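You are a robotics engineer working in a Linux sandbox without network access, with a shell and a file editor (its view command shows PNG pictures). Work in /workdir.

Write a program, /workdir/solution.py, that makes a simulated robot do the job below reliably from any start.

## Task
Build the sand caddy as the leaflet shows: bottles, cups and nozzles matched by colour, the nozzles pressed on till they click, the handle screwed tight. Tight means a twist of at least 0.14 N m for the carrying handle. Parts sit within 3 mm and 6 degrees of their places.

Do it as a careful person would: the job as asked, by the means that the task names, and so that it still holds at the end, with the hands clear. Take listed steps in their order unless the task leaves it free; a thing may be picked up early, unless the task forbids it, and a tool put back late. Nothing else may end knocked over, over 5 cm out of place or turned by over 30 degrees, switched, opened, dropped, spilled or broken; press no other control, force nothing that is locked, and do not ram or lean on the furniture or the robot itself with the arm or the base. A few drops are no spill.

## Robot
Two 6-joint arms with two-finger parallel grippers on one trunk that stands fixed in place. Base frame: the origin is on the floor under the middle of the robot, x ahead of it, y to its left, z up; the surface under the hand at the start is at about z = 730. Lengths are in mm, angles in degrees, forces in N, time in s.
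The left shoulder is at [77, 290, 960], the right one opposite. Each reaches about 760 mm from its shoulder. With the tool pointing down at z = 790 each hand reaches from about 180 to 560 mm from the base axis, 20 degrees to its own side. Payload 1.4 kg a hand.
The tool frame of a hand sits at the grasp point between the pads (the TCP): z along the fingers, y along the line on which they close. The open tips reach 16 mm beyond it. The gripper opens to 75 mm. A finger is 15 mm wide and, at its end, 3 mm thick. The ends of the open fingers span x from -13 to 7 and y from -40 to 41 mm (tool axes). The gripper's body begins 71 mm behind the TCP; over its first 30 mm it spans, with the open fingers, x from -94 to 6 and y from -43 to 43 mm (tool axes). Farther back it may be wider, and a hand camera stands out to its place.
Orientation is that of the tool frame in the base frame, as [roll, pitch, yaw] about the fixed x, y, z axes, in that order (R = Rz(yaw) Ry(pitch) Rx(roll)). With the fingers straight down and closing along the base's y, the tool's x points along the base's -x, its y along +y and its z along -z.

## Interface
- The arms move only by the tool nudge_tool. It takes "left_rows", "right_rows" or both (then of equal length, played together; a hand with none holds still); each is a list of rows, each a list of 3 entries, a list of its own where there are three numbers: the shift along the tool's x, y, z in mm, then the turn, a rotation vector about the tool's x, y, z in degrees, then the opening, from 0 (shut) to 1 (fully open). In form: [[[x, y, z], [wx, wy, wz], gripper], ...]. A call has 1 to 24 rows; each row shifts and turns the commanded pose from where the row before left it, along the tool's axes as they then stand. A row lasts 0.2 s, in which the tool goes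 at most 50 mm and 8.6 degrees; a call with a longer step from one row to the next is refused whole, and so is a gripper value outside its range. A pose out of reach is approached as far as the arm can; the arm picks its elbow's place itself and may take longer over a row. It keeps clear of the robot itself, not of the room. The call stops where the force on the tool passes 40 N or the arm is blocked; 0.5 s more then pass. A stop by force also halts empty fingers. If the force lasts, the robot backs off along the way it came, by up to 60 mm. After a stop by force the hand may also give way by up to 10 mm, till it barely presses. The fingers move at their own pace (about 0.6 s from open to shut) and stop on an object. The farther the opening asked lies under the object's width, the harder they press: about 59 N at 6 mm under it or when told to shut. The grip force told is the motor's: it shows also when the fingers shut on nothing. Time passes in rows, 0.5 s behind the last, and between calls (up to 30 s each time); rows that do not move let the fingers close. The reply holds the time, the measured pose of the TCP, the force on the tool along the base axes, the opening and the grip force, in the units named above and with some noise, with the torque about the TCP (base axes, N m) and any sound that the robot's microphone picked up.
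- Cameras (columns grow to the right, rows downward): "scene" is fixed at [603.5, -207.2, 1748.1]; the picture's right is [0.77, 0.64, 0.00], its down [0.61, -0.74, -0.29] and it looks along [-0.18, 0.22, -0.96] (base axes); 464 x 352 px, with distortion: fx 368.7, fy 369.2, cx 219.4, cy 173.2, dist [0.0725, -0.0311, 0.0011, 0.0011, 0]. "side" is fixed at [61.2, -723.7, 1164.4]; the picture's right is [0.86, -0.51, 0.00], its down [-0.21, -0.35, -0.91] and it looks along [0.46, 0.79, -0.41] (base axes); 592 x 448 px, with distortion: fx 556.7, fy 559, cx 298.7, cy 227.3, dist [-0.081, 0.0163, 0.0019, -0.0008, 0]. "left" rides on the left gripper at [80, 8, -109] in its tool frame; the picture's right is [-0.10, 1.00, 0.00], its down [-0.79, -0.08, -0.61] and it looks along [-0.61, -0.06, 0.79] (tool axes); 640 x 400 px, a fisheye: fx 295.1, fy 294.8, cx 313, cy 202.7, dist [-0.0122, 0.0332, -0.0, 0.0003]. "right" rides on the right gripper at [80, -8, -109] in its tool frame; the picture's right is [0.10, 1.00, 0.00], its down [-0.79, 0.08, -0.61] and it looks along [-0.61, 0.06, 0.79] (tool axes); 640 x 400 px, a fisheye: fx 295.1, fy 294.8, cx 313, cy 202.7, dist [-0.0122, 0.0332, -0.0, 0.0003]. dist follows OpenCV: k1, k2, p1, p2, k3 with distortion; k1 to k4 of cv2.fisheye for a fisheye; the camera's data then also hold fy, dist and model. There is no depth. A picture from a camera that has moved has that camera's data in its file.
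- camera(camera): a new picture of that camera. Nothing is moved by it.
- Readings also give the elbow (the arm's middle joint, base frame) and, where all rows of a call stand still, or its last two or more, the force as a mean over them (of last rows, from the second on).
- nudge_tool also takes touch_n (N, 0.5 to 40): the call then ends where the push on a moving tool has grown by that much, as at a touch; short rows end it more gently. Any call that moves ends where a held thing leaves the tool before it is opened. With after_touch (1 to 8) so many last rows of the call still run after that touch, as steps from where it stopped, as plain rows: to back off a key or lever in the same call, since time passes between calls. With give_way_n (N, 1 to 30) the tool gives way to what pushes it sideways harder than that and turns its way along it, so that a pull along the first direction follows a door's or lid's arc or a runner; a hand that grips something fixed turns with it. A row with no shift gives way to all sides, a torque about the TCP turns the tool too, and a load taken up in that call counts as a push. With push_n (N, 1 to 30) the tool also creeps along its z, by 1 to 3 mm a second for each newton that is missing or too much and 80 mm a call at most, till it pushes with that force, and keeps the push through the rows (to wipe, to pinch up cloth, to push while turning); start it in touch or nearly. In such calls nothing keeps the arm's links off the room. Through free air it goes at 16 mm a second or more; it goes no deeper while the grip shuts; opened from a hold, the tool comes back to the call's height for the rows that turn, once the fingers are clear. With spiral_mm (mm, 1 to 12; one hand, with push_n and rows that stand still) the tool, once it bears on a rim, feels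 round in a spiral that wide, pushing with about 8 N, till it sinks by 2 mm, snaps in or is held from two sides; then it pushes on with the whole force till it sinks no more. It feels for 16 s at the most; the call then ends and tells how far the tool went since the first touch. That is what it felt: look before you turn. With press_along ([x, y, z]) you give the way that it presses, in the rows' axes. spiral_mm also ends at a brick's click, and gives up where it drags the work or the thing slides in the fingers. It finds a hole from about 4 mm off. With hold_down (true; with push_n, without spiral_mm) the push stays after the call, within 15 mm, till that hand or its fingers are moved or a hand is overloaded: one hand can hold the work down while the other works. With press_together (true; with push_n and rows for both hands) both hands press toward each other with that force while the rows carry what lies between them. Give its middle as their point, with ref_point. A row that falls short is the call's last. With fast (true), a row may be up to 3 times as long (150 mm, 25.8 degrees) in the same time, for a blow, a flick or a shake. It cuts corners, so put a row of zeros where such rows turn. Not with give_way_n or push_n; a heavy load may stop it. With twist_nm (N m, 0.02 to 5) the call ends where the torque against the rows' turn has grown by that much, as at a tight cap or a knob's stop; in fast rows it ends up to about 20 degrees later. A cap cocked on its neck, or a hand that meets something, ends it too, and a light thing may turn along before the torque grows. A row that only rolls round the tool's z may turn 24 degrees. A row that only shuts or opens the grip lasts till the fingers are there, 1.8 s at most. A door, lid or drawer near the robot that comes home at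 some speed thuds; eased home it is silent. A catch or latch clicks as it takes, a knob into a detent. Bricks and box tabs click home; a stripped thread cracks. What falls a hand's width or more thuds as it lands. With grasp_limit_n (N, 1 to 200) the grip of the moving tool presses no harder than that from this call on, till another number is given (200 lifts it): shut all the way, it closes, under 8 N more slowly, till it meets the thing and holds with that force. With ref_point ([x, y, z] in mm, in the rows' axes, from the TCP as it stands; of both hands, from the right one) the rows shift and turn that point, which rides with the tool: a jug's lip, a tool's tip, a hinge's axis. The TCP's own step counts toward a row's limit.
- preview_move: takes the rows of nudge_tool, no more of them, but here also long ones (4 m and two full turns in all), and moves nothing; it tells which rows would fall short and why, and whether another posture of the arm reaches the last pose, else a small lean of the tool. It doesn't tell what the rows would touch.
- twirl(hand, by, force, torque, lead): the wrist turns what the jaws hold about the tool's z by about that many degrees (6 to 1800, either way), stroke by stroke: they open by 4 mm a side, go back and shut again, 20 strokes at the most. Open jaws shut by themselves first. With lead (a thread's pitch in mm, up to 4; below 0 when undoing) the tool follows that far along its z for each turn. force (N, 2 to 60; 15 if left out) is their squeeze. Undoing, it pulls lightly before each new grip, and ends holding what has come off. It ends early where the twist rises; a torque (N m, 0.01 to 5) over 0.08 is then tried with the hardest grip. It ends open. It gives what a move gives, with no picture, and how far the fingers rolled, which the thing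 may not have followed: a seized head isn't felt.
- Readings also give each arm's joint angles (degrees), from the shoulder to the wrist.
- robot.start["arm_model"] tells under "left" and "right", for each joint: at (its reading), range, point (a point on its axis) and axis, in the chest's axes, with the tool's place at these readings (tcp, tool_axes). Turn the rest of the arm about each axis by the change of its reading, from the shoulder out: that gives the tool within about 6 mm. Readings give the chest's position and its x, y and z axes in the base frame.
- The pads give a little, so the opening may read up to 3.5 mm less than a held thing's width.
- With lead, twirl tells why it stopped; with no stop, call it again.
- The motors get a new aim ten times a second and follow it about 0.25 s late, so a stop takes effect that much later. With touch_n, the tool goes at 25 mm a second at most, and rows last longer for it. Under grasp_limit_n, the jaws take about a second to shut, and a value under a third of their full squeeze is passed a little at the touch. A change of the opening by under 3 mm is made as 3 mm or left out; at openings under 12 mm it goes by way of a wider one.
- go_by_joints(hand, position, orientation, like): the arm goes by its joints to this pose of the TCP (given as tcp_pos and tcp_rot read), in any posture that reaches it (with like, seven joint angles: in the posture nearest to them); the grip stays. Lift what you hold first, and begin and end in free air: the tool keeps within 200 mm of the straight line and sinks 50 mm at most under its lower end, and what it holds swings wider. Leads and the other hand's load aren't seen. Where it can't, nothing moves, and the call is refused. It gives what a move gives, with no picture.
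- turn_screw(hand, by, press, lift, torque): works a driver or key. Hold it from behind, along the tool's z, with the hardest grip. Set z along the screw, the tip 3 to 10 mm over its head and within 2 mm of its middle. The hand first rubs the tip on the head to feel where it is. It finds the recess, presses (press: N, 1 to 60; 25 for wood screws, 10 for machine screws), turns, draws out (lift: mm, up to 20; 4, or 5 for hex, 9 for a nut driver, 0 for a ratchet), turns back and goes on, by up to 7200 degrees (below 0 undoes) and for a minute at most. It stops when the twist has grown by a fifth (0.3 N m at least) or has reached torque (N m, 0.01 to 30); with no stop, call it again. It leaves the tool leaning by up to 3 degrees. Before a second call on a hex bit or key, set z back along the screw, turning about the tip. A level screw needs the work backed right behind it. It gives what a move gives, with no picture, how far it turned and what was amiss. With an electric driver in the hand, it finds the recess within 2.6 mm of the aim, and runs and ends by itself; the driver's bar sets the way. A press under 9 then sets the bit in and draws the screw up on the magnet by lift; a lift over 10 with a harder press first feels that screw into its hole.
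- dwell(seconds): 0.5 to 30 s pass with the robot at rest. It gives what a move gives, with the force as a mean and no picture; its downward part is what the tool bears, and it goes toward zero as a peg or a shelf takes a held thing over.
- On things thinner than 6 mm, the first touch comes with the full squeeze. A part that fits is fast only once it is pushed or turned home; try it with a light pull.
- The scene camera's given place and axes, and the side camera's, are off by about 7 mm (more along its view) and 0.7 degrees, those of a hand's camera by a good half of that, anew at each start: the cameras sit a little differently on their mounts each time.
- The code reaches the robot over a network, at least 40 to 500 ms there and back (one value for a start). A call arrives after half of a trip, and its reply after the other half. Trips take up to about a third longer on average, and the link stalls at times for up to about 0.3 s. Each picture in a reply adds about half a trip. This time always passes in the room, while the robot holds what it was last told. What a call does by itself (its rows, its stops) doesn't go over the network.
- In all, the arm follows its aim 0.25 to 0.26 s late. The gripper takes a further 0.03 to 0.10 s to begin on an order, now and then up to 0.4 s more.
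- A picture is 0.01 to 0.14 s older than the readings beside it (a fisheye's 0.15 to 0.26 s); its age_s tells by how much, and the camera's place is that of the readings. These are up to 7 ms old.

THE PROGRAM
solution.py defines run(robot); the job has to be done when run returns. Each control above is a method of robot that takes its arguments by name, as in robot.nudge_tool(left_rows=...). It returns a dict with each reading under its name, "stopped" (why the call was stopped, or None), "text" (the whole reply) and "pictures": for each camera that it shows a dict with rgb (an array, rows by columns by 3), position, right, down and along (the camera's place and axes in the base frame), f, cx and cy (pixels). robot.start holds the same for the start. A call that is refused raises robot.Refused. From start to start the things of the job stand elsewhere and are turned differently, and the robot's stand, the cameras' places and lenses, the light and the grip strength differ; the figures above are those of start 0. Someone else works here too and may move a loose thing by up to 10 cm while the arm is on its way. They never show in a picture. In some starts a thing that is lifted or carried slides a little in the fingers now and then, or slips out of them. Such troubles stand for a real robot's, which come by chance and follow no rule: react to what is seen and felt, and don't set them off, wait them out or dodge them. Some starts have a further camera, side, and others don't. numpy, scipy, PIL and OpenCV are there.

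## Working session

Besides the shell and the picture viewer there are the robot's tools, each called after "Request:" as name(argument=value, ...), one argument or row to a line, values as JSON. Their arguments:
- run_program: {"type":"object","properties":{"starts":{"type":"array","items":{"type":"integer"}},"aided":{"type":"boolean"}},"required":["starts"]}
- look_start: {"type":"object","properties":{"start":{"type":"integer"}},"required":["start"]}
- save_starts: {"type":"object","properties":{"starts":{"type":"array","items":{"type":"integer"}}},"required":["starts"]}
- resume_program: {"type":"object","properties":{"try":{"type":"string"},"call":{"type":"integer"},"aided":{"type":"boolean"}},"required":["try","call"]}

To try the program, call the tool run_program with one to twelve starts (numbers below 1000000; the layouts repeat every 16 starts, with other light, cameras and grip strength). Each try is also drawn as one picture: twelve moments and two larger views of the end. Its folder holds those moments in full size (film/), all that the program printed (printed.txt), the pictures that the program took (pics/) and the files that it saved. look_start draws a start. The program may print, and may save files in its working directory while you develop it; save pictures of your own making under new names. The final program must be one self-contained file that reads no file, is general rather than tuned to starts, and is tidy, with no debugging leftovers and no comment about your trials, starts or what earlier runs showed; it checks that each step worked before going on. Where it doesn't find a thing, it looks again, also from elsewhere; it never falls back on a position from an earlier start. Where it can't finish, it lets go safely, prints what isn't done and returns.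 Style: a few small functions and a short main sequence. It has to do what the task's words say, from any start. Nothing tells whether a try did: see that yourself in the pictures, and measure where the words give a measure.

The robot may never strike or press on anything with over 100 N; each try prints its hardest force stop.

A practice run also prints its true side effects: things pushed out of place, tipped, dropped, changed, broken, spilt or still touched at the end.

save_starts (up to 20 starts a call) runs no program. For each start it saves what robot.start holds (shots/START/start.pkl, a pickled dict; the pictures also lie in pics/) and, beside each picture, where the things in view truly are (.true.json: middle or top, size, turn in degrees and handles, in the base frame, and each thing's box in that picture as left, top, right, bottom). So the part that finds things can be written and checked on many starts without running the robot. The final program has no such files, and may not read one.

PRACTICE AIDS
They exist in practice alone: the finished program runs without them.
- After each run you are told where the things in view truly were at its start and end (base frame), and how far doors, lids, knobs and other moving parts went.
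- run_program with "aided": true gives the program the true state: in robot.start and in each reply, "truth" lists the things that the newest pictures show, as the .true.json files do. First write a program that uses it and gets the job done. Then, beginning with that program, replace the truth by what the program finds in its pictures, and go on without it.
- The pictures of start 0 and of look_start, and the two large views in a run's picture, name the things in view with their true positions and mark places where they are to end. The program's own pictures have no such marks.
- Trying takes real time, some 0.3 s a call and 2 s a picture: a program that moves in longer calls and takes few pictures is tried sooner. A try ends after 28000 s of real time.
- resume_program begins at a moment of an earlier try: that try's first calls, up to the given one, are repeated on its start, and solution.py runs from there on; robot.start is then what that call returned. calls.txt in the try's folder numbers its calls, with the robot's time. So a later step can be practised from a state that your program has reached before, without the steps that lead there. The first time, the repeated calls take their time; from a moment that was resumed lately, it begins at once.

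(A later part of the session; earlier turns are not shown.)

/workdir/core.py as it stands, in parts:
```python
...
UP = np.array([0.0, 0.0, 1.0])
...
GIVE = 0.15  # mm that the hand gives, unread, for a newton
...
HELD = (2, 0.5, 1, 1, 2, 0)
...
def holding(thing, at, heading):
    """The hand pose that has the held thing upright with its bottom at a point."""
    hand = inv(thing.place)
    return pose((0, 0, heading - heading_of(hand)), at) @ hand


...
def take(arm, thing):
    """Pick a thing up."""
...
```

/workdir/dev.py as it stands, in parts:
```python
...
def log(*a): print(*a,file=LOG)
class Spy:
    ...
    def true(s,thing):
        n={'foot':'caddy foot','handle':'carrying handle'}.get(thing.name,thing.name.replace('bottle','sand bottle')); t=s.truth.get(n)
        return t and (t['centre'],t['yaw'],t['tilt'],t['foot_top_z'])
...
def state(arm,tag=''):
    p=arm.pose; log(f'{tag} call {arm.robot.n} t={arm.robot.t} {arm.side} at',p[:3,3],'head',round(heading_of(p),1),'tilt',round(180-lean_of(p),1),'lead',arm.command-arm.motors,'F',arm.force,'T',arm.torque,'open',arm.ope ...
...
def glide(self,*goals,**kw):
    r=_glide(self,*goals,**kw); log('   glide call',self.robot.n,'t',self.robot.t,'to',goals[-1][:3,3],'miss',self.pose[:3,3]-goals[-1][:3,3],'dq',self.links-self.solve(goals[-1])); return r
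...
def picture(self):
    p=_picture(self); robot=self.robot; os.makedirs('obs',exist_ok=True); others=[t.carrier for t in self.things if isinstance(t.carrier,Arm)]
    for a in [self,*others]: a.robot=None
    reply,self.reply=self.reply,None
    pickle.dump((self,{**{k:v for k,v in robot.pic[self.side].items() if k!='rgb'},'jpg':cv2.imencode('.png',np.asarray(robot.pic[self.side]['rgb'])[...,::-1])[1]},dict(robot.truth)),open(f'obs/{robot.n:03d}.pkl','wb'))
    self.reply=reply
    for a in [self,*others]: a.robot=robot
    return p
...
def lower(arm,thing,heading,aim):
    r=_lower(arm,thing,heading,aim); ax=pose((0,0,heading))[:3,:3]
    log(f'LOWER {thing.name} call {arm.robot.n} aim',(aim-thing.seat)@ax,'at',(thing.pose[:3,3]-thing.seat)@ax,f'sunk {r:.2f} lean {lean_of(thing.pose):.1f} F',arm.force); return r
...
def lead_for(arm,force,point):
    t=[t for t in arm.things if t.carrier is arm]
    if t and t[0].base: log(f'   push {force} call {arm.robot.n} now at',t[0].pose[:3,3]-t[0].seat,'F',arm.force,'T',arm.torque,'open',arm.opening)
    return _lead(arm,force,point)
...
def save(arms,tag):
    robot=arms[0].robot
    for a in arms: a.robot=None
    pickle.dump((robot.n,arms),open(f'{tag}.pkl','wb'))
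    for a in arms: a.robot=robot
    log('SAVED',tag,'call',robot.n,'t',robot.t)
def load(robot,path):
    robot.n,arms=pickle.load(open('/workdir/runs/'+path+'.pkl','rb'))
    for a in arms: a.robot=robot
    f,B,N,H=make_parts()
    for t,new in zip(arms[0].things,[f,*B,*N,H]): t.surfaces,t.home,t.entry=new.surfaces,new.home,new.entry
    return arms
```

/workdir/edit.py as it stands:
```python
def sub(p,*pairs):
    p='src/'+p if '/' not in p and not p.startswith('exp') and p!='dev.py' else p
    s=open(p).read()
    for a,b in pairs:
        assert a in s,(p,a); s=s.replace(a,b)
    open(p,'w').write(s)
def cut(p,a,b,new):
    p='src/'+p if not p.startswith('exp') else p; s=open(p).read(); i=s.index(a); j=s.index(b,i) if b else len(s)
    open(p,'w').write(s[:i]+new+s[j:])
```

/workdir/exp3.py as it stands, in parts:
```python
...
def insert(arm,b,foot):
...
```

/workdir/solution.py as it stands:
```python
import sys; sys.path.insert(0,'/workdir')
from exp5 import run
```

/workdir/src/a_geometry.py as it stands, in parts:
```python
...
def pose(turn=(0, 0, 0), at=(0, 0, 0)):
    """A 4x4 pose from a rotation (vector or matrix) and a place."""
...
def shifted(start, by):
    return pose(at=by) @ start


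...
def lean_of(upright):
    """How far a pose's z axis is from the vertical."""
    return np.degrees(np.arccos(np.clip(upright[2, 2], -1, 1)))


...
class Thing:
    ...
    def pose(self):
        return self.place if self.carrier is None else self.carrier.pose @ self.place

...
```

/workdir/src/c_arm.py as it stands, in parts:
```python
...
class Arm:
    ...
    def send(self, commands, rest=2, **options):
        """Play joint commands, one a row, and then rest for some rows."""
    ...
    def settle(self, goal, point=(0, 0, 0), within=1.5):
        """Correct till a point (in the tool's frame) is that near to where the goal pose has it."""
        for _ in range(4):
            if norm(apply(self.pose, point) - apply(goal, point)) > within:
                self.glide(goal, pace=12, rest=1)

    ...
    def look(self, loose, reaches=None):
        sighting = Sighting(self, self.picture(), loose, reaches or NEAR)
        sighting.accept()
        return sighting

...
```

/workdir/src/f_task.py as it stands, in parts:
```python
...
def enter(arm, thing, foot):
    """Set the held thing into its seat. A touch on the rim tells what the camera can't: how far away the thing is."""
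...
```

```bash
cd /workdir && cat src/c_arm.py src/d_scene.py
```

```text
# ---------------------------------------------------------------- the arms

JOINTS = [0, 1, 3, 4, 5, 6]
FRICTION = np.array([0.27, 0.8, 0.65, 0.5, 0.45, 0.38])  # how far a moving joint trails its command
STIFFNESS = np.radians([80, 80, 80, 11, 11, 11])  # N m for a degree of trailing
PLAY = np.array([0.15, 0, 0, 0, 0.08, 0.08])  # how far a link trails its motor
# an arm's unknown errors: its base's pose, its joints' zeros, its sag, its hand's pose, and the hand's passing error
BASE, ZEROS, SAG, HAND, PASSING = slice(0, 6), slice(6, 12), slice(12, 15), slice(15, 21), slice(21, 27)
ERROR_SPREAD = np.array([15, 15, 4, 0.6, 0.8, 3, 0.1, 0.8, 0.8, 3, 2, 1.5, 0.3, 0.2, 0.3,
                         0.7, 0.5, 0.7, 0.2, 0.25, 0.2, 0.4, 0.5, 0.4, 0.1, 0.1, 0.1])
GIVE = 0.15  # mm that the hand gives, unread, for a newton
ELBOW_BEND = 38  # the least bend at which the elbow still steers well
STAND_FRONT, STAND_TOP = 168, 876  # the hand has to stay before or above the robot's stand
# the hand's rails, motor, camera and camera boom
HAND_BULK = np.vstack([block((-94, -75, -95), (8, 75, -62)), block((-90, -45, -240), (0, 45, -95), 25),
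                       block((62, -26, -128), (98, 26, -92)), block((0, -10, -130), (62, 10, -110))])


class Arm:
    """One arm: its kinematics, its calibration against the pictures, and its moves."""

    def __init__(self, robot, side, things):
        self.robot, self.side, self.things = robot, side, things
        start, model = robot.start, robot.start["arm_model"][side]
        chest = pose(Rotation.from_matrix(np.transpose(start["chest axes"])).as_matrix(), start["chest position"])
        self.zero, self.limits = np.array(model["at"])[JOINTS], np.array(model["range"])[JOINTS]
        self.points = apply(chest, model["point"])[JOINTS]
        self.axes = np.array(model["axis"])[JOINTS] @ chest[:3, :3].T
        self.axes /= norm(self.axes, axis=1, keepdims=True)
        self.home = chest @ pose(Rotation.from_matrix(np.transpose(model["tool_axes"])).as_matrix(), model["tcp"])
        self.base = self.points[0]
        self.errors, self.doubt = np.zeros(len(ERROR_SPREAD)), np.diag(ERROR_SPREAD ** 2)
        self.motors = self.links = self.zero
        self.read(start)
        self.command, self.grip = self.motors, 1.0
        camera = start["pictures"][side]
        axes = Rotation.from_matrix(np.transpose([camera["right"], camera["down"], camera["along"]])).as_matrix()
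        self.mount = inv(self.chain(self.motors)[0]) @ pose(axes, camera["position"])

    def chain(self, angles):
        """The tool's pose at these joint angles, with each joint's axis and point."""
        link, axes, points = np.eye(4), [], []
        for axis, point, angle in zip(self.axes, self.points, angles - self.zero):
            axes.append(link[:3, :3] @ axis)
            points.append(apply(link, point))
            turn = pose(axis * angle)
            turn[:3, 3] = point - turn[:3, :3] @ point
            link = link @ turn
        return link @ self.home, np.array(axes), np.array(points)

    def jacobian(self, angles):
        """The tool's shift (mm) and turn for a radian of each joint."""
        tool, axes, points = self.chain(angles)
        return np.vstack([np.cross(axes, tool[:3, 3] - points).T, axes.T])

    def true(self, links, errors=None):
        """Where the hand truly is when its links are at these angles."""
        errors = self.errors if errors is None else errors
        upper, fore, wrist = np.radians(np.cumsum(links[1:4]))
        sag = np.r_[0, errors[SAG] * [np.sin(upper), np.sin(fore), np.sin(wrist)], 0, 0]
        stand = pose(errors[BASE][3:], self.base + errors[BASE][:3]) @ pose(at=-self.base)
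        return stand @ self.chain(links + errors[ZEROS] + sag)[0] @ step(errors[HAND] + errors[PASSING])

    @property
    def pose(self):
        return self.true(self.links)

    def solve(self, goal, near=None, model=None):
        """The joint angles that put the hand at a pose, or None."""
        angles, weights = self.links if near is None else near, np.array([1, 1, 1, 200, 200, 200])
        for _ in range(30):
            tool = (model or self.true)(angles)
            miss = np.r_[goal[:3, 3] - tool[:3, 3], np.radians(change(goal @ inv(tool))[3:])] * weights
            if np.abs(miss).max() < 0.02:
                return angles
            slopes = self.jacobian(angles) * weights[:, None]
            turn = np.degrees(np.linalg.solve(slopes.T @ slopes + 20 * np.eye(6), slopes.T @ miss))
            angles = np.clip(angles + turn * min(1, 25 / np.abs(turn).max()), *(self.limits + [2, -2]).T)
        return None

    def reaches(self, goal):
        bulk, angles = apply(goal, HAND_BULK), self.solve(goal)
        over_stand = (bulk[:, 0] < STAND_FRONT) & (bulk[:, 2] < STAND_TOP)
        return angles is not None and angles[2] > ELBOW_BEND and not over_stand.any()

    def may_go(self, goal):
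        """Ask the robot whether it would go to a pose."""
        row = change(inv(self.chain(self.command)[0]) @ self.chain(self.solve(goal))[0])
        rows = {f"{self.side}_rows": [[row[:3].tolist(), row[3:].tolist(), self.grip]]}
        return "fall short" not in self.robot.preview_move(**rows)["text"]

    def read(self, reply):
        side = self.side
        tool = pose(Rotation.from_euler("xyz", reply[f"{side}_tcp_rot"], degrees=True).as_matrix(), reply[f"{side}_tcp_pos"])
        rounded = np.array(reply[f"{side}_joint angles"])[JOINTS]
        exact = self.solve(tool, rounded, lambda angles: self.chain(angles)[0])
        self.motors = rounded if exact is None else exact
        self.links = np.clip(self.links, self.motors - PLAY, self.motors + PLAY)
        self.opening, self.squeeze = reply[f"{side}_opening"], reply[f"{side}_grasp_force"]
        self.force, self.torque = np.array(reply[f"{side}_wrist_force"]), np.array(reply[f"{side}_torque"])
        self.reply = reply

    def send(self, commands, rest=2, **options):
        """Play joint commands, one a row, and then rest for some rows."""
        tools, rows = [self.chain(angles)[0] for angles in [self.command, *commands]], []
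        for here, there in zip(tools, tools[1:]):
            whole = change(inv(here) @ there)
            count = int(max(norm(whole[:3]) / 48, norm(whole[3:]) / 8.4)) + 1
            for index in range(count):
                row = change(inv(between(here, there, index / count)) @ between(here, there, (index + 1) / count))
                rows.append([row[:3].tolist(), row[3:].tolist(), self.grip])
        rows += [[[0, 0, 0], [0, 0, 0], self.grip]] * rest
        for first in range(0, len(rows), 24):
            self.read(self.robot.nudge_tool(**{f"{self.side}_rows": rows[first:first + 24]}, **options))
            if self.reply["stopped"] or "out of reach" in self.reply["text"]:
                stopped = self.reply
                self.anchor()
                self.reply = stopped
                return False
        self.command = commands[-1] if commands else self.command
        return True

    def anchor(self):
        """Command the pose that the arm is in: that takes all push out of it, and makes its command known."""
        tool, self.command = self.chain(self.motors)[0], self.motors
        angles = Rotation.from_matrix(tool[:3, :3]).as_euler("xyz", degrees=True)
        self.read(self.robot.go_by_joints(hand=self.side, position=tool[:3, 3].tolist(), orientation=angles.tolist()))

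    def follow(self, path, rest=2, **options):
        """Take the hand through true poses, one a row, each joint led by as much as its friction holds it back."""
        links, commands = self.links, []
        lead = np.clip(self.command - links, -1.5 * FRICTION - PLAY, 1.5 * FRICTION + PLAY)
        for goal in path:
            ahead = self.solve(goal, links)
            if ahead is None:
                raise Failure(f"the {self.side} hand can't reach {goal[:3, 3].round()}")
            lead = lead + (np.sign(ahead - links) * (FRICTION + PLAY) - lead) * (1 - np.exp(-np.abs(ahead - links) / 0.7))
            commands.append(ahead + lead)
            links = ahead
        return self.send(commands, rest, **options)

    def lead_for(self, force, point):
        """How far the command must lead the joints to press with a force at a point (in the tool's frame)."""
        here = apply(self.pose, point)
        slopes = np.array([apply(self.true(self.links + 0.1 * unit), point) - here for unit in np.eye(6)]) / np.radians(0.1)
        return slopes @ force / 1000 / STIFFNESS

    def glide(self, *goals, pace=30, rest=2, **options):
        """Move in straight lines through true poses, at so many mm a row."""
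        path = [self.pose]
        for goal in goals:
            start, whole = path[-1], change(inv(path[-1]) @ goal)
            count = int(max(norm(whole[:3]) / pace, norm(whole[3:]) / 6.5)) + 1
            path += [between(start, goal, (index + 1) / count) for index in range(count)]
        return self.follow(path[1:], rest, **options)

    def settle(self, goal, point=(0, 0, 0), within=1.5):
        """Correct till a point (in the tool's frame) is that near to where the goal pose has it."""
        for _ in range(4):
            if norm(apply(self.pose, point) - apply(goal, point)) > within:
                self.glide(goal, pace=12, rest=1)

    def set_opening(self, width, **options):
        self.grip = float(np.clip(width / 75, 0, 1))
        self.send([], rest=2, **options)

    def picture(self):
        picture = Picture(self.robot.camera(camera=self.side)["pictures"][self.side])
        picture.hide_gripper(inv(self.mount), self.opening)
        return picture

    def look(self, loose, reaches=None):
        sighting = Sighting(self, self.picture(), loose, reaches or NEAR)
        sighting.accept()
        return sighting

    def bearing(self, point):
        return np.degrees(np.arctan2(point[1] - self.base[1], point[0] - self.base[0]))

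    def within_reach(self, goal):
        """The pose, drawn toward the arm's base (or raised clear of the stand) as far as it has to be."""
        inward = (self.base - goal[:3, 3]) * [1, 1, 0]
        for distance in range(0, 200, 8):
            for way in (inward / norm(inward), UP):
                if self.reaches(shifted(goal, way * distance)):
                    return shifted(goal, way * distance)
        raise Failure(f"the {self.side} hand can't get near {goal[:3, 3].round()}")

    def calibrate_mount(self):
        for attempt in range(3):
            picture = Picture((self.robot.camera(camera=self.side) if attempt else self.robot.start)["pictures"][self.side])
            mount, match = find_mount(picture, self.mount, self.opening)
            if match > 0.6:
                self.mount = mount
                return
            self.glide(shifted(self.pose, (-15, 0, 15)))
        raise Failure(f"the {self.side} camera doesn't show its fingers")


# ---------------------------------------------------------------- seeing where things are

# how far a thing may be from where it is thought to be: shifts along and turns about its own axes
STILL = (0, 0, 0, 0, 0, 0)
RESTING = (2, 2, 0.5, 0, 0, 0)
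ROUGH = (12, 12, 2, 0, 0, 0)
SEATED = (0.5, 0.5, 0, 0, 0, 0)
HELD = (2, 0.5, 1, 1, 2, 0)
FOOT_RESTING = (1.5, 1.5, 0, 0, 0, 1)
FOOT_ROUGH = (12, 12, 0, 0, 0, 8)
# what counts as seen: the least number of border points, and the share of them that has to lie on edges
SEEN = {"foot": (100, 0.55), "bottle": (55, 0.42), "nozzle": (25, 0.6), "handle": (70, 0.55)}
NEAR, FAR = (6, 4, 2.5, 2), (16, 11, 7, 4, 2.5, 2)  # how many pixels an edge is sought from its border, round by round


class Sighting:
    """One picture fitted with the arm's errors and the places of some things ({thing: spread}) as unknowns."""

    def __init__(self, arm, picture, loose, reaches=NEAR):
        self.arm, self.loose = arm, {thing: np.flatnonzero(spread) for thing, spread in loose.items()}
        self.things = [thing for thing in arm.things if thing.place is not None]
        spreads = np.concatenate([np.array(spread, float)[self.loose[thing]] for thing, spread in loose.items()])
        mean = np.r_[arm.errors, 0 * spreads]
        covariance = np.diag(np.r_[0 * arm.errors, spreads ** 2])
        covariance[:len(arm.errors), :len(arm.errors)] = arm.doubt
        mean[PASSING] = covariance[PASSING] = covariance[:, PASSING] = 0
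        covariance[PASSING, PASSING] = np.diag(ERROR_SPREAD[PASSING] ** 2)

        def borders(x):
            scene = dict(zip(self.things, self.in_camera(x, self.things)))
            return [outline(picture, scene, thing) for thing in loose]

        self.x, self.covariance, counts = fit(picture, borders, lambda x: self.in_camera(x, loose), mean, covariance, reaches)
        self.shown = {thing: shown for thing, (shown, _) in zip(loose, counts)}
        self.match = {thing: matched / max(shown, SEEN[thing.kind][0]) for thing, (shown, matched) in zip(loose, counts)}
        for thing, where in zip(loose, self.in_camera(self.x, loose)):
            if thing.kind == "bottle" and thing.carrier is None and sand_colour(picture, where) != thing.colour:
                self.match[thing] = 0

    def places(self, x):
        places, first = {}, len(self.arm.errors)
        for thing, free in self.loose.items():
            move = np.zeros(6)
            move[free] = x[first:first + len(free)]
            middle = pose(at=UP * thing.height / 2)
            places[thing], first = thing.place @ middle @ step(move) @ inv(middle), first + len(free)
        return places

    def in_camera(self, x, things):
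        hand, places = self.arm.true(self.arm.links, x[:len(self.arm.errors)]), self.places(x)

        def where(thing):
            if not isinstance(thing, Thing):
                return hand if thing is self.arm else pose() if thing is None else thing.pose
            return where(thing.carrier) @ places.get(thing, thing.place)

        back = inv(hand @ self.arm.mount)
        return [back @ where(thing) for thing in things]

    def sees(self, thing):
        return self.match[thing] > SEEN[thing.kind][1]

    def accept(self):
        count = len(self.arm.errors)
        for thing, place in self.places(self.x).items():
            if self.sees(thing):
                thing.place = place
        self.arm.errors, self.arm.doubt = self.x[:count], self.covariance[:count, :count]


def on_plane(arm, picture, pixel, height):
    """Where a pixel's ray meets a level plane; None if that is not on the table's reachable part."""
    camera = arm.pose @ arm.mount
    ray = camera[:3, :3] @ picture.ray(pixel)
    if ray[2] > -0.1:
        return None
    point = camera[:3, 3] + ray * (height - camera[2, 3]) / ray[2]
    return point if 150 < point[0] < 680 else None


def guess_foot(arm, picture, height):
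    """The foot's pose from the ring of coloured patches at a height above the table, or None."""
    spots = {colour: [point[:2] for point in (on_plane(arm, picture, middle, TABLE + height) for middle, _ in picture.blobs(colour)[:8])
                      if point is not None] for colour in COLOURS}
    cups = {colour: complex(*cup_place(colour)[:2, 3]) for colour in COLOURS}
    spots = [(cups[colour], complex(*spot)) for colour in COLOURS for spot in spots[colour]]
    best = []
    for cup_a, spot_a in spots:
        for cup_b, spot_b in spots:
            if cup_a != cup_b and abs(abs(spot_b - spot_a) / abs(cup_b - cup_a) - 1) < 0.2:
                turn = (spot_b - spot_a) / (cup_b - cup_a)
                agree = [(cup, spot) for cup, spot in spots if abs(spot_a + (cup - cup_a) * turn - spot) < 17]
                best = max(best, agree, key=lambda pairs: len({cup for cup, _ in pairs}))
    if len({cup for cup, _ in best}) < 4:
        return None
    cups, spots = np.array(best).T
    turn = np.angle(np.vdot(cups - cups.mean(), spots - spots.mean()))
    middle = spots.mean() - cups.mean() * np.exp(1j * turn)
    return pose((0, 0, np.degrees(turn)), (middle.real, middle.imag, TABLE))


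def colour_patches(arm, picture, thing):
    """Poses in which a thing may stand, judged by the patches of its colour."""
    points = [on_plane(arm, picture, middle, TABLE + 0.4 * thing.height) for middle, _ in picture.blobs(thing.paint)[:8]]
    return [pose(at=(*point[:2], TABLE + 3)) for point in points if point is not None and norm(point - arm.pose[:3, 3]) < 400]


def shaft_edges(arm, picture, handle):
    """Poses in which the handle may stand, judged by the contrast along both its sides."""
    back, profile = inv(arm.pose @ arm.mount), handle.surfaces[0][0].points
    heights = np.linspace(20, 145, 12)
    radii = np.interp(heights, profile[:, 1], profile[:, 0])[:, None]
    feet = np.array([(x, y, TABLE + 3) for x in range(200, 660, 4) for y in range(-600, 200, 3)], np.float32)
    middles = apply(back, feet[:, None] + heights[:, None] * UP)
    across = np.cross(middles, back[:3, 2])
    across /= norm(across, axis=2, keepdims=True)
    score = 1
    for side in (-1, 1):
        inner, outer = (picture.pixels(middles + side * (radii + by) * across) for by in (-2.5, 2.5))
        shown = picture.sample(inner, picture.clear) & picture.sample(outer, picture.clear)
        inner, outer = picture.sample(inner), picture.sample(outer)
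        score = score * (np.minimum(norm(inner - outer, axis=2), 30) * likeness(inner, "wood") * shown).mean(1)
    poses = []
    for _ in range(3):
        poses.append(pose(at=feet[score.argmax()]))
        score = score * (norm(feet - feet[score.argmax()], axis=1) > 25)
    return poses


def spot(arm, picture, thing):
    """Place a loose thing by a picture: where it was, or else anywhere. Tells whether it shows."""
    known = thing.place
    if known is not None:
        sighting = Sighting(arm, picture, {thing: RESTING}, FAR)
        if sighting.sees(thing):
            sighting.accept()
            return True
    others = [other for other in arm.things if other is not thing and other.place is not None]
    best, best_place = None, known
    for guess in (shaft_edges if thing.kind == "handle" else colour_patches)(arm, picture, thing):
        if all(norm((other.pose - guess)[:2, 3]) > other.radius for other in others):
            thing.put(guess)
            sighting = Sighting(arm, picture, {thing: ROUGH}, FAR)
            if sighting.sees(thing) and (best is None or sighting.match[thing] > best.match[thing]):
                best, best_place = sighting, guess
    thing.place = best_place
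    if best:
        best.accept()
    return best is not None
```

```bash
cd /workdir && cat src/e_handling.py src/f_task.py
```

```text
# ---------------------------------------------------------------- moving among the things

BLADE = np.linspace(FINGER, np.roll(FINGER, 1, axis=0), 4).reshape(-1, 3)
GRIP_HEIGHT = {"bottle": 58, "nozzle": 19.5, "handle": 146}  # where the grasp point goes, above the thing's bottom
LIFT = {"bottle": (90, 85), "nozzle": (40, 45), "handle": (25, 105)}  # the room needed above where it stood and its seat


def clearance(arm, tool, opening, ignored=None):
    """How far the hand at a pose, with its load, stays from the other things."""
    blade = BLADE + [0, opening / 2, 0]
    points = [HAND_BULK, blade, blade * [1, -1, 1]]
    for load in arm.things:
        if load.carrier is arm:
            points.append(apply(load.place, block((-0.8 * load.radius,) * 2 + (0,), (0.8 * load.radius,) * 2 + (load.height,))))
    points, least = apply(tool, np.vstack(points)), np.inf
    for thing in arm.things:
        if thing.place is not None and thing.carrier is not arm and thing is not ignored:
            local = apply(inv(thing.pose), points)
            gaps = np.c_[norm(local[:, :2], axis=1) - thing.radius, np.maximum(local[:, 2] - thing.height, -local[:, 2])]
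            least = min(least, (norm(np.maximum(gaps, 0), axis=1) + np.minimum(gaps.max(1), 0)).min())
    return least


def travel(arm, goal, floor=0):
    """Go up, across and down to a pose, as low as the things on the way allow, but not under the floor."""
    start = arm.pose
    for height in np.arange(max(start[2, 3], goal[2, 3], floor), TABLE + 330, 15):
        ends = [arm.within_reach(shifted(end, UP * (height - end[2, 3]))) for end in (start, goal)]
        gaps = [clearance(arm, between(*ends, part), arm.opening) for part in np.linspace(0, 1, 25)]
        if min(gaps) >= min(20, gaps[0] - 2, gaps[-1] - 2) > 5:
            break
    if not arm.glide(*[end for end in ends if min(norm((end - other)[:3, 3]) for other in (start, goal)) > 3], goal, pace=40):
        raise Failure(f"the {arm.side} hand was stopped on its way: {arm.reply['stopped']}")


def view(arm, point, height, tilt=15, turn=0):
    """A hand pose at a height above the table from which the camera looks at a point just beyond the fingertips."""
    tool = pointing(arm.bearing(point) + turn, tilt, (*point[:2], TABLE + height))
    return arm.within_reach(shifted(tool, tool[:3, 0] * [1, 1, 0] * 0.35 * height))


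def clearest(arm, options, opening, rise, ignored=None):
    """Of (cost, pose) options, the best one for coming down to from above: clear of things and within reach."""
    def worth(option):
        cost, tool = option
        return min(18, *(clearance(arm, shifted(tool, UP * up), opening, ignored) for up in (0, 25, 50))) - cost

    for _, tool in sorted(options, key=worth, reverse=True):
        if arm.reaches(tool) and arm.reaches(shifted(tool, UP * rise)) and arm.may_go(tool):
            return tool
    raise Failure(f"the {arm.side} hand finds no pose that it can reach")


def best_grasp(arm, thing):
    """The best grasp of a standing thing among those with which it can also be put on its seat."""
    def can_place(tilt):
        over = thing.seat + UP * GRIP_HEIGHT[thing.kind]
        tools = (pointing(arm.bearing(over) + turn, tilt, over) for turn in (0, 40, -40, 80, -80))
        return any(arm.reaches(tool) and arm.reaches(shifted(tool, UP * LIFT[thing.kind][1])) for tool in tools)

    point = apply(thing.pose, UP * GRIP_HEIGHT[thing.kind])
    options = [(0.3 * abs(tilt - 12) + 0.05 * abs(turn), pointing(arm.bearing(point) + turn, tilt, point))
               for tilt in filter(can_place, (-5, 3, 12, 18, 24, 30)) for turn in range(-80, 81, 20)]
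    return clearest(arm, options, 2 * thing.radius + 18, LIFT[thing.kind][0], thing)


def holding(thing, at, heading):
    """The hand pose that has the held thing upright with its bottom at a point."""
    hand = inv(thing.place)
    return pose((0, 0, heading - heading_of(hand)), at) @ hand


def search(arm, *wanted):
    """Look over the arm's side of the table, from one place after another, till some things are found."""
    left = 1 if arm.side == "left" else -1
    kinds = ("bottle",) if arm.side == "left" else ("nozzle", "handle")
    loose = [thing for thing in arm.things if thing.kind in kinds and thing.carrier is None]
    for x, y in ((540, 310), (330, 330), (520, 130), (520, 480), (330, 100)):
        travel(arm, view(arm, (x, left * y), 225, tilt=5), TABLE + 225)
        picture = arm.picture()
        found = [thing for thing in loose if spot(arm, picture, thing)]
        wanted = [thing for thing in wanted if thing not in found]
        if not wanted:
            return
    raise Failure(f"the {wanted[0].name} is nowhere to be seen")


def take(arm, thing):
    """Pick a thing up."""
    for _ in range(5):
        if thing.place is None:
            search(arm, thing)
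        grasp, planned = best_grasp(arm, thing), thing.pose
        arm.grip = (2 * thing.radius + 18) / 75
        travel(arm, shifted(grasp, UP * (thing.height - GRIP_HEIGHT[thing.kind] + 32)))
        if not spot(arm, arm.picture(), thing):
            thing.place = None
        elif norm((thing.pose - planned)[:3, 3]) < 12:
            grasp = shifted(grasp, (thing.pose - planned)[:3, 3])
            arm.glide(grasp, pace=15)
            arm.settle(grasp, within=2.5)
            arm.set_opening(0)
            if abs(arm.opening - 2 * thing.radius) < 5:
                thing.put(pose((0, 0, heading_of(arm.pose)), thing.pose[:3, 3]), arm)
                thing.place[1, 3] = 0
                return
            arm.set_opening(2 * thing.radius + 18)
    raise Failure(f"the {thing.name} could not be taken")




# ---------------------------------------------------------------- the job

WORK_X = 305  # where both arms reach all of the foot


def park(arm):
    travel(arm, pointing(0, 10, (300, 1.1 * arm.base[1], TABLE + 240)), TABLE + 240)


def find_foot(arm, foot):
    """Place the foot, looking from one place after another."""
    known = [] if foot.place is None else [foot.place[:2, 3]]
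    for point in (*known, (470, 0), (330, 0), (470, 140), (470, -140)):
        travel(arm, view(arm, point, 230, 10), TABLE + 230)
        picture, before = arm.picture(), foot.place
        for guess in (guess_foot(arm, picture, 24), guess_foot(arm, picture, 50), guess_foot(arm, picture, 92), before):
            if guess is not None:
                foot.put(guess)
                sighting = Sighting(arm, picture, {foot: FOOT_ROUGH}, FAR)
                if sighting.sees(foot):
                    sighting.accept()
                    return
        foot.place = before
    raise Failure("the foot is nowhere to be seen")


def calibrate(arm, foot):
    """Learn the arm's errors from views of the foot, which also gives both arms one frame."""
    known = foot.place
    find_foot(arm, foot)
    if known is not None and norm((foot.place - known)[:3, 3]) < 60 and abs(change(known @ inv(foot.place))[5]) < 10:
        arm.errors[BASE] = change(pose(at=-arm.base) @ known @ inv(foot.place) @ pose(at=arm.base) @ step(arm.errors[BASE]))
        foot.put(known)
    for height, tilt, turn in ((130, 15, 35), (90, 30, 0), (130, 15, -35), (200, 5, 0)):
        travel(arm, view(arm, foot.place[:3, 3], height, tilt, turn))
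        if not arm.look({foot: STILL}, FAR).sees(foot):
            find_foot(arm, foot)


def draw_near(arm, foot):
    """Slide the foot, by the collar of its stud, to where both arms can work on it."""
    goal = np.array([WORK_X, 0.55 * foot.place[1, 3], TABLE])
    for _ in range(4):
        middle = foot.place[:3, 3].copy()
        if norm(middle - goal) < 25:
            return
        grasps = [pointing(arm.bearing(middle), tilt, middle + UP * (COLLAR_TOP - 2)) @ pose(at=(0, 0, -12)) for tilt in range(15, 45, 5)]
        grasp = clearest(arm, list(enumerate(grasps)), 36, 30, foot)
        arm.grip = 36 / 75
        travel(arm, shifted(grasp, UP * 30))
        if arm.look({foot: FOOT_RESTING}).sees(foot):
            grasp = shifted(grasp, foot.place[:3, 3] - middle)
            arm.glide(grasp, pace=12)
            arm.settle(grasp)
            arm.set_opening(0)
            foot.put(foot.pose, arm)
            grasp, middle = arm.pose, foot.pose[:3, 3]
            for _ in range(10):
                way = (goal - foot.pose[:3, 3]) * [1, 1, 0]
                if norm(way) < 8 or arm.opening < 15:
                    break
                ahead = shifted(grasp, (foot.pose[:3, 3] - middle) * [1, 1, 0] + way * min(1, 60 / norm(way)))
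                lead = arm.command - arm.links
                arm.send([arm.solve(between(arm.pose, ahead, part)) + lead for part in (0.25, 0.5, 0.75, 1)], rest=1)
            arm.anchor()
            foot.put(pose((0, 0, heading_of(foot.pose)), (*foot.pose[:2, 3], TABLE)))
            arm.set_opening(36)
            arm.glide(shifted(arm.pose, UP * 60))
        find_foot(arm, foot)
    raise Failure("the foot could not be drawn near")


def set_up(left, right, foot):
    for arm in (right, left):
        arm.anchor()
        arm.calibrate_mount()
        park(arm)
    find_foot(left, foot)
    near, far = sorted((left, right), key=lambda arm: norm(arm.base - foot.place[:3, 3]))
    park(left)
    calibrate(near, foot)
    draw_near(near, foot)
    park(near)
    calibrate(far, foot)
    park(far)


def offer(arm, thing, foot):
    """Carry the held thing to just above its seat and see both there. Returns the hand's heading."""
    for _ in range(4):
        seat = thing.seat
        options = [(0.05 * abs(turn), holding(thing, seat, arm.bearing(seat) + turn)) for turn in range(-100, 101, 20)]
        heading = heading_of(clearest(arm, options, 2 * thing.radius + 18, LIFT[thing.kind][1], thing.base))
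        travel(arm, holding(thing, seat + UP * (thing.entry + 12), heading))
        sighting = arm.look({thing: HELD, foot: FOOT_RESTING})
        if sighting.sees(thing) and sighting.sees(foot):
            return heading
    raise Failure(f"the {thing.name} could not be brought to its place")


def lower(arm, thing, heading, aim):
    """Lower the held thing from just above a point till it bears on something. Returns how far below the point that is."""
    arm.glide(holding(thing, aim + UP * 5, heading), pace=5, rest=1)
    arm.settle(holding(thing, aim + UP * 4, heading), thing.place[:3, 3], 1.2)
    for depth in range(6, 30, 6):
        arm.glide(holding(thing, aim - UP * depth, heading), pace=3)
        if thing.pose[2, 3] > aim[2] - depth + 2.5:
            break
    return aim[2] - thing.pose[2, 3] - GIVE * arm.force[2]


def enter(arm, thing, foot):
    """Set the held thing into its seat. A touch on the rim tells what the camera can't: how far away the thing is."""
    for _ in range(3):
        heading = offer(arm, thing, foot)
        axes, rim = pose((0, 0, heading))[:3, :3], thing.seat + UP * thing.entry
        sunk = lower(arm, thing, heading, rim + axes @ (0, 5, 0))
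        sight = (thing.pose - arm.pose @ arm.mount)[:3, 3]
        if abs(sunk) < 5:
            thing.put(shifted(thing.pose, sight * sunk / sight[2]), arm)
            for aside in ((0, 0, 0), (0, 0, 0), (1.3, 0, 0), (-1.3, 0, 0), (0, 1.3, 0), (0, -1.3, 0)):
                if lower(arm, thing, heading, rim + axes @ aside) > 1.1:
                    return heading
        arm.glide(shifted(arm.pose, UP * 15))
    raise Failure(f"the {thing.name} doesn't go in")


def let_go(arm, thing):
    arm.set_opening(2 * thing.radius + 18)
    thing.carrier, thing.place = thing.base, thing.home
    arm.glide(shifted(arm.pose, UP * (thing.height - GRIP_HEIGHT[thing.kind] + 36)))


def seat_bottle(arm, bottle, foot):
    take(arm, bottle)
    enter(arm, bottle, foot)
    let_go(arm, bottle)
    arm.look({bottle: SEATED, foot: FOOT_RESTING})


def press_nozzle(arm, nozzle, foot):
    take(arm, nozzle)
    for _ in range(3):
        heading = enter(arm, nozzle, foot)
        for force in (10, 16, 21, 26, 30, 33, 36):
            arm.send([arm.links + arm.lead_for(-UP * force, nozzle.place[:3, 3])], rest=3)
            if "snap" in arm.reply["text"] or "click" in arm.reply["text"]:
                arm.glide(holding(nozzle, nozzle.seat, heading), pace=2)
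                let_go(arm, nozzle)
                arm.look({nozzle: (1, 1, 3, 2, 2, 0), foot: FOOT_RESTING})
                return
        arm.glide(holding(nozzle, nozzle.seat + UP * (nozzle.entry + 12), heading), pace=4)
    raise Failure(f"the {nozzle.name} doesn't click")
```

```bash
cd /workdir && cat dev.py exp4.py exp5.py offline.py build.py edit.py
```

```text
"""Development hooks: logs every call, keeps the truth, draws the fits."""
import numpy as np, pickle, cv2, os, time, core
from core import *
np.set_printoptions(precision=2,suppress=True,linewidth=220)
LOG=open('dev.txt','a',buffering=1)
def log(*a): print(*a,file=LOG)
class Spy:
    def __init__(s,robot): s.r=robot; s.start=robot.start; s.Refused=robot.Refused; s.truth={}; s.n=0; s.note(robot.start); s.t=robot.start.get('t',0); s.pic=None
    def note(s,r):
        for t in r.get('truth') or []: s.truth[t['name']]=t
    def __getattr__(s,name):
        def call(**kw):
            r=getattr(s.r,name)(**kw); s.note(r); s.n+=1; s.t=r.get('t',s.t)
            if name=='camera': s.pic=r['pictures']; return r
            extra=[l for l in r['text'].split('\n') if not l.startswith(('t:','left_','right_','chest','left joints allow','right joints allow'))]
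            if extra or r['stopped']: log('   !!',s.n,name,r['stopped'],extra)
            return r
        return call
    def true(s,thing):
        n={'foot':'caddy foot','handle':'carrying handle'}.get(thing.name,thing.name.replace('bottle','sand bottle')); t=s.truth.get(n)
        return t and (t['centre'],t['yaw'],t['tilt'],t['foot_top_z'])
_init=Sighting.__init__; count=[0]; DRAW=[True]
def init(self,arm,picture,loose,reaches=NEAR):
    t0=time.process_time(); _init(self,arm,picture,loose,reaches); count[0]+=1
    mv=self.x[27:]
    log(f'   fit {count[0]} call {getattr(arm.robot,"n",0)}',' '.join(f'{t.name}:{self.match[t]:.2f}/{self.shown[t]}' for t in loose),'moved',mv if len(mv)<16 else '','pass',self.x[PASSING][:3],f'{time.process_time()-t0:.1f}s')
    if DRAW[0]:
        im=cv2.resize(np.clip(picture.rgb,0,255).astype(np.uint8)[...,::-1],None,fx=2,fy=2,interpolation=cv2.INTER_CUBIC)
        scene=dict(zip(self.things,self.in_camera(self.x,self.things)))
        for t in loose:
            p,n,pa=outline(picture,scene,t)
            if not len(p): continue
            uv=picture.pixels(apply(scene[t],p)); off,w=picture.edges(uv,n,pa,2)
            for u,o,ww in zip(uv,off,w): cv2.circle(im,tuple(((u+.5)*2-.5).round().astype(int).tolist()),1,(255,255,255) if ww>0 and abs(o)<1.1 else (0,0,255),-1)
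        os.makedirs('fit',exist_ok=True); cv2.imwrite(f'fit/{count[0]:03d}.jpg',im,[cv2.IMWRITE_JPEG_QUALITY,85])
Sighting.__init__=init
def state(arm,tag=''):
    p=arm.pose; log(f'{tag} call {arm.robot.n} t={arm.robot.t} {arm.side} at',p[:3,3],'head',round(heading_of(p),1),'tilt',round(180-lean_of(p),1),'lead',arm.command-arm.motors,'F',arm.force,'T',arm.torque,'open',arm.opening,arm.squeeze)
_glide=Arm.glide
def glide(self,*goals,**kw):
    r=_glide(self,*goals,**kw); log('   glide call',self.robot.n,'t',self.robot.t,'to',goals[-1][:3,3],'miss',self.pose[:3,3]-goals[-1][:3,3],'dq',self.links-self.solve(goals[-1])); return r
Arm.glide=glide
_picture=Arm.picture
def picture(self):
    p=_picture(self); robot=self.robot; os.makedirs('obs',exist_ok=True); others=[t.carrier for t in self.things if isinstance(t.carrier,Arm)]
    for a in [self,*others]: a.robot=None
    reply,self.reply=self.reply,None
    pickle.dump((self,{**{k:v for k,v in robot.pic[self.side].items() if k!='rgb'},'jpg':cv2.imencode('.png',np.asarray(robot.pic[self.side]['rgb'])[...,::-1])[1]},dict(robot.truth)),open(f'obs/{robot.n:03d}.pkl','wb'))
    self.reply=reply
    for a in [self,*others]: a.robot=robot
    return p
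Arm.picture=picture
_lower=core.lower
def lower(arm,thing,heading,aim):
    r=_lower(arm,thing,heading,aim); ax=pose((0,0,heading))[:3,:3]
    log(f'LOWER {thing.name} call {arm.robot.n} aim',(aim-thing.seat)@ax,'at',(thing.pose[:3,3]-thing.seat)@ax,f'sunk {r:.2f} lean {lean_of(thing.pose):.1f} F',arm.force); return r
core.lower=lower
_lead=Arm.lead_for
def lead_for(arm,force,point):
    t=[t for t in arm.things if t.carrier is arm]
    if t and t[0].base: log(f'   push {force} call {arm.robot.n} now at',t[0].pose[:3,3]-t[0].seat,'F',arm.force,'T',arm.torque,'open',arm.opening)
    return _lead(arm,force,point)
Arm.lead_for=lead_for
def save(arms,tag):
    robot=arms[0].robot
    for a in arms: a.robot=None
    pickle.dump((robot.n,arms),open(f'{tag}.pkl','wb'))
    for a in arms: a.robot=robot
    log('SAVED',tag,'call',robot.n,'t',robot.t)
def load(robot,path):
    robot.n,arms=pickle.load(open('/workdir/runs/'+path+'.pkl','rb'))
    for a in arms: a.robot=robot
    f,B,N,H=make_parts()
    for t,new in zip(arms[0].things,[f,*B,*N,H]): t.surfaces,t.home,t.entry=new.surfaces,new.home,new.entry
    return arms
from dev import *
def run(robot):
    robot=Spy(robot); foot,bottles,nozzles,handle=make_parts(); things=[foot,*bottles,*nozzles,handle]
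    L=Arm(robot,'left',things); R=Arm(robot,'right',things)
    set_up(L,R,foot); log('foot',foot.pose[:3,3],robot.true(foot)); log(L.errors); log(R.errors)
    search(L,*bottles); save([L,R],'ready')
    for b in bottles:
        seat_bottle(L,b,foot); log('PLACED',b.name,change(inv(b.home)@b.place),robot.true(b),robot.true(foot))
    park(L); search(R,*nozzles,handle); save([L,R],'bottles')
from dev import *
def run(robot):
    robot=Spy(robot); L,R=load(robot,'011_start0/bottles'); foot=R.things[0]; bottles=R.things[1:6]; nozzles=R.things[6:11]; handle=R.things[11]
    for n in nozzles:
        press_nozzle(R,n,foot); log('PLACED',change(n.place),robot.true(n),robot.true(n.base)); n.place=n.home
    save([L,R],'nozzles')
import pickle,types,json,glob
from core import *
np.set_printoptions(precision=2,suppress=True,linewidth=220)
def truth(s):
    T={}
    for f in glob.glob(f'shots/{s}/pics/*.true.json'):
        d=json.load(open(f)); d=d if isinstance(d,list) else d.get('things',d)
        for t in d: T[t['name']]=t
    return T
def setup(s,side):
    st=pickle.load(open(f'shots/{s}/start.pkl','rb')); T=truth(s)
    foot=make_foot(); B=[make_bottle(c) for c in COLOURS]; N=[make_nozzle(c) for c in COLOURS]; H=make_handle()
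    A=Arm(types.SimpleNamespace(start=st),side,[foot,*B,*N,H]); A.calibrate_mount()
    p=Picture(st['pictures'][side]); p.hide_gripper(inv(A.mount),A.opening)
    foot.put(pose((0,0,T['caddy foot']['yaw']-90),(*T['caddy foot']['centre'][:2],730)))
    g=guess_foot(A,p,24); A.errors[BASE]=change(pose(at=-A.base)@foot.pose@inv(g)@pose(at=A.base))
    Sighting(A,p,{foot:STILL},FAR).accept()
    tp={}
    for t in B+N+[H]:
        d=T.get({'handle':'carrying handle'}.get(t.name,t.name.replace('bottle','sand bottle')))
        if d: tp[t]=pose(at=(*d['centre'][:2],d['foot_top_z'][0]))
    return A,p,foot,B,N,H,tp
def from_run(run,ckpt,call,side,opening=52):
    n,arms=pickle.load(open(f'runs/{run}/{ckpt}.pkl','rb')); A=arms[side=='right']
    st=pickle.load(open('shots/0/start.pkl','rb')); A0=Arm(types.SimpleNamespace(start=st),side,[])
    d=json.load(open(f'runs/{run}/pics/{call:03d}_{side}.json')); d['rgb']=cv2.imread(f'runs/{run}/pics/{call:03d}_{side}.png')[...,::-1]
    cam=pose(Rotation.from_matrix(np.transpose([d['right'],d['down'],d['along']])).as_matrix(),d['position'])
    A.links=A.motors=A.solve(cam@inv(A0.mount),None,lambda a:A.chain(a)[0]); A.opening=opening
    p=Picture(d); p.hide_gripper(inv(A.mount),opening); return A,p
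def draw(S,picture,things,size=None):
    im=cv2.resize(np.clip(picture.rgb,0,255).astype(np.uint8)[...,::-1],None,fx=3,fy=3,interpolation=cv2.INTER_CUBIC)
    scene=dict(zip(S.things,S.in_camera(S.x,S.things)))
    for t in things:
        p,n,pa=outline(picture,scene,t)
        if not len(p): continue
        uv=picture.pixels(apply(scene[t],p)); off,w=picture.edges(uv,n,pa,2)
        for u,o,ww in zip(uv,off,w): cv2.circle(im,tuple(((u+.5)*3-.5).round().astype(int).tolist()),1,(255,255,255) if ww>0 and abs(o)<1.1 else (0,0,255),-1)
    if size:
        u=picture.pixels(apply(scene[things[0]],UP*things[0].height/2))*3; im=cv2.getRectSubPix(im,(size,size),tuple(u.tolist()))
        cv2.putText(im,f'{S.match[things[0]]:.2f}',(3,18),0,.6,(255,0,255),2)
    return im
def obs(run):
    """All looks of a run: (call, arm, picture, truth)."""
    import os
    O=sorted(glob.glob(f'runs/{run}/obs/*.pkl')); P=[f for f in sorted(glob.glob(f'runs/{run}/pics/*.png')) if not os.path.basename(f).startswith('000') and f.endswith(('left.png','right.png'))]
    out=[]
    for o in O:
        A,d,T=pickle.load(open(o,'rb'))
        if 'jpg' in d: d['rgb']=cv2.imdecode(d['jpg'],1)[...,::-1]
        else: d['rgb']=cv2.imread(P[len(P)-len(O)+O.index(o)])[...,::-1]
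        p=Picture(d); p.hide_gripper(inv(A.mount),A.opening); out.append((int(os.path.basename(o)[:3]),A,p,T))
    return out
import glob,sys
open('core.py','w').write(''.join(open(f).read() for f in sorted(glob.glob('src/*.py'))).rstrip()+'\n')
def sub(p,*pairs):
    p='src/'+p if '/' not in p and not p.startswith('exp') and p!='dev.py' else p
    s=open(p).read()
    for a,b in pairs:
        assert a in s,(p,a); s=s.replace(a,b)
    open(p,'w').write(s)
def cut(p,a,b,new):
    p='src/'+p if not p.startswith('exp') else p; s=open(p).read(); i=s.index(a); j=s.index(b,i) if b else len(s)
    open(p,'w').write(s[:i]+new+s[j:])
```

```bash
cd /workdir && ls runs/015_start0 runs/015_start0/film && tail -40 runs/015_start0/dev.txt && cat runs/015_start0/printed.txt | tail -30; tail -5 runs/015_start0/calls.txt | cut -c1-300
```

```text
runs/015_start0:
calls.txt
dev.txt
film
film.png
fit
nozzles.pkl
obs
pics
printed.txt
solution.py

runs/015_start0/film:
00_207s.png
01_229s.png
02_242s.png
03_269s.png
04_284s.png
05_316s.png
06_334s.png
07_370s.png
08_390s.png
09_433s.png
10_456s.png
11_491s.png
   glide call 376 t 469.9 to [349.1  -33.88 831.5 ] miss [-0.33  0.36  5.25] dq [ 0.12 -0.66 -0.24  0.68  0.08 -0.18]
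LOWER red nozzle call 376 aim [1.3 0.  8.8] at [1.37 0.45 8.04] sunk -0.18 lean 0.2 F [0.7 0.3 6.3]
   !! 377 nudge_tool None ['stops so far: 2']
   glide call 377 t 471.1 to [347.19 -35.65 842.5 ] miss [-0.99 -0.4  -4.14] dq [ 0.1   0.56  0.12 -0.2   0.08 -0.14]
   !! 378 nudge_tool None ['stops so far: 2']
   glide call 378 t 472.1 to [347.19 -35.65 841.5 ] miss [-2.7  -2.69 -1.03] dq [-0.01 -0.18  0.53  0.23 -0.01 -0.14]
   !! 379 nudge_tool None ['stops so far: 2']
   glide call 379 t 473.0 to [347.19 -35.65 841.5 ] miss [-1.99 -1.9  -0.66] dq [-0.04 -0.09  0.3   0.27 -0.09 -0.08]
   !! 380 nudge_tool None ['stops so far: 2']
   glide call 380 t 474.0 to [347.19 -35.65 841.5 ] miss [-0.48 -0.42 -0.15] dq [-0.04 -0.14  0.26 -0.15 -0.09  0.01]
   !! 381 nudge_tool None ['stops so far: 2']
   glide call 381 t 475.8 to [347.19 -35.65 831.5 ] miss [2.58 2.52 5.46] dq [-0.04 -0.73 -0.16 -0.25 -0.09  0.13]
LOWER red nozzle call 381 aim [-1.3 -0.   8.8] at [2.63 0.14 8.23] sunk -0.13 lean 1.1 F [-0.3 -0.8  4.7]
   !! 382 nudge_tool None ['stops so far: 2']
   glide call 382 t 476.9 to [347.27 -33.81 842.5 ] miss [-1.59 -2.9  -4.36] dq [-0.21  0.13  0.86 -0.53 -0.12  0.05]
   !! 383 nudge_tool None ['stops so far: 2']
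   glide call 383 t 477.9 to [347.27 -33.81 841.5 ] miss [-0.44 -0.62 -2.16] dq [-0.08  0.42 -0.15  0.18 -0.11  0.08]
   !! 384 nudge_tool None ['stops so far: 2']
   glide call 384 t 478.9 to [347.27 -33.81 841.5 ] miss [-0.17 -0.7  -1.63] dq [-0.03  0.4  -0.25  0.3   0.08  0.08]
   !! 385 nudge_tool None ['stops so far: 2']
   glide call 385 t 479.9 to [347.27 -33.81 841.5 ] miss [ 0.39  0.05 -1.58] dq [-0.    0.34 -0.15 -0.02  0.08  0.02]
   !! 386 nudge_tool None ['stops so far: 2']
   glide call 386 t 480.8 to [347.27 -33.81 841.5 ] miss [ 0.3   0.05 -1.08] dq [ 0.01  0.28 -0.18  0.07  0.08  0.02]
   !! 387 nudge_tool None ['stops so far: 2']
   glide call 387 t 482.4 to [347.27 -33.81 831.5 ] miss [-0.65 -0.39  2.84] dq [ 0.06 -0.61  0.27  0.1   0.08 -0.02]
LOWER red nozzle call 387 aim [0.  1.3 8.8] at [-0.68  1.43  5.64] sunk 2.71 lean 0.2 F [ 0.4 -0.5  3. ]
   push [ -0.  -0. -10.] call 387 now at [-1.47  0.59  5.64] F [ 0.4 -0.5  3. ] T [-0.02  0.   -0.02] open 23.8
   !! 388 nudge_tool None ['stops so far: 2']
   push [ -0.  -0. -16.] call 388 now at [-2.03  0.07  3.97] F [0.7 0.8 8.3] T [-0.07  0.03  0.  ] open 23.8
   !! 389 nudge_tool None ['stops so far: 2']
   push [ -0.  -0. -21.] call 389 now at [-2.27 -0.15  1.25] F [ 1.1  1.7 14.8] T [-0.07  0.02  0.  ] open 23.8
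   !! 390 nudge_tool None ['heard: snap', 'stops so far: 2']
   !! 391 nudge_tool None ['stops so far: 2']
   glide call 391 t 488.3 to [348.15 -34.77 828.7 ] miss [-1.46  0.26 -0.83] dq [ 0.2  -0.04  0.27 -0.16  0.1   0.12]
   !! 392 nudge_tool None ['stops so far: 2']
   !! 393 nudge_tool None ['stops so far: 2']
   glide call 393 t 490.8 to [346.88 -34.71 875.37] miss [-0.98 -0.84 -0.04] dq [ 0.01  0.09 -0.14  0.45  0.    0.01]
   fit 16 call 394 red nozzle:0.94/50 foot:0.87/230 moved [-0.45 -0.61 -0.64  0.15  0.02 -0.52 -0.02  0.09] pass [ 0.05 -0.06  0.19] 0.1s
PLACED [-0.45 -0.57 67.56  0.15  0.02  0.  ] ([347.0, -24.0, 827.0], -95.0, 0, [812.0, 843.0]) ([347.0, -24.0, 782.0], -140.0, 0, [744.0, 821.0])
SAVED nozzles call 394 t 490.8
390 486.5 s nudge_tool
391 488.3 s nudge_tool
392 489.5 s nudge_tool
393 490.8 s nudge_tool
394 490.9 s camera
```

View /workdir/start0/pics/000_scene.png

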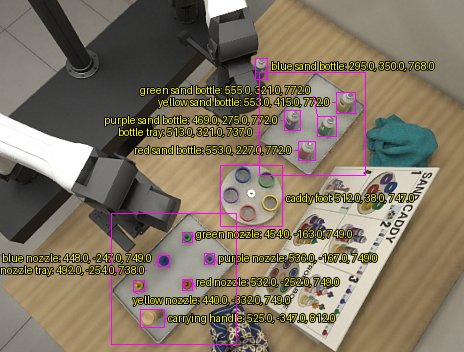

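```bash
cd /workdir && cat > /tmp/e.py <<'E'
import sys; sys.path.insert(0,'/workdir')
from edit import *
cut('f_task.py','def lower(','def enter(','''def lower(arm, thing, heading, aim):
    """Lower the held thing onto a point and let it bear there lightly. Returns how far below the point it has sunk."""
    bottom = thing.place[:3, 3]
    arm.glide(holding(thing, aim + UP * 5, heading), pace=5, rest=1)
    arm.settle(holding(thing, aim + UP * 4, heading), bottom, 1.2)
    arm.glide(holding(thing, aim - UP, heading), pace=2, rest=0)
    arm.send([arm.command + arm.lead_for(-UP * force, bottom) for force in (2.5, 5)])
    return aim[2] - thing.pose[2, 3] - GIVE * arm.force[2]


''')
sub('f_task.py',('> 1.1:','> 1.5:'))
sub('dev.py',("'left joints allow','right joints allow'","'left joints allow','right joints allow','stops so far'"))
E
python3 /tmp/e.py && python3 build.py && cat > exp6.py <<'E'
from dev import *
def run(robot):
    robot=Spy(robot); L,R=load(robot,'015_start0/nozzles'); foot=R.things[0]; handle=R.things[11]
    log(R.limits, R.base, handle.pose[:3,3])
    take(R,handle); state(R,'taken')
    R.glide(shifted(R.pose,UP*25)); R.look({handle:HELD}); log(robot.true(handle),handle.pose[:3,3],lean_of(handle.pose))
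    heading=enter(R,handle,foot); state(R,'entered'); R.picture(); log(robot.true(handle),handle.pose[:3,3]-handle.seat)
    save([L,R],'entered')
E
echo "import sys; sys.path.insert(0,'/workdir')
from exp6 import run" > solution.py
```

```text
(no output)
```

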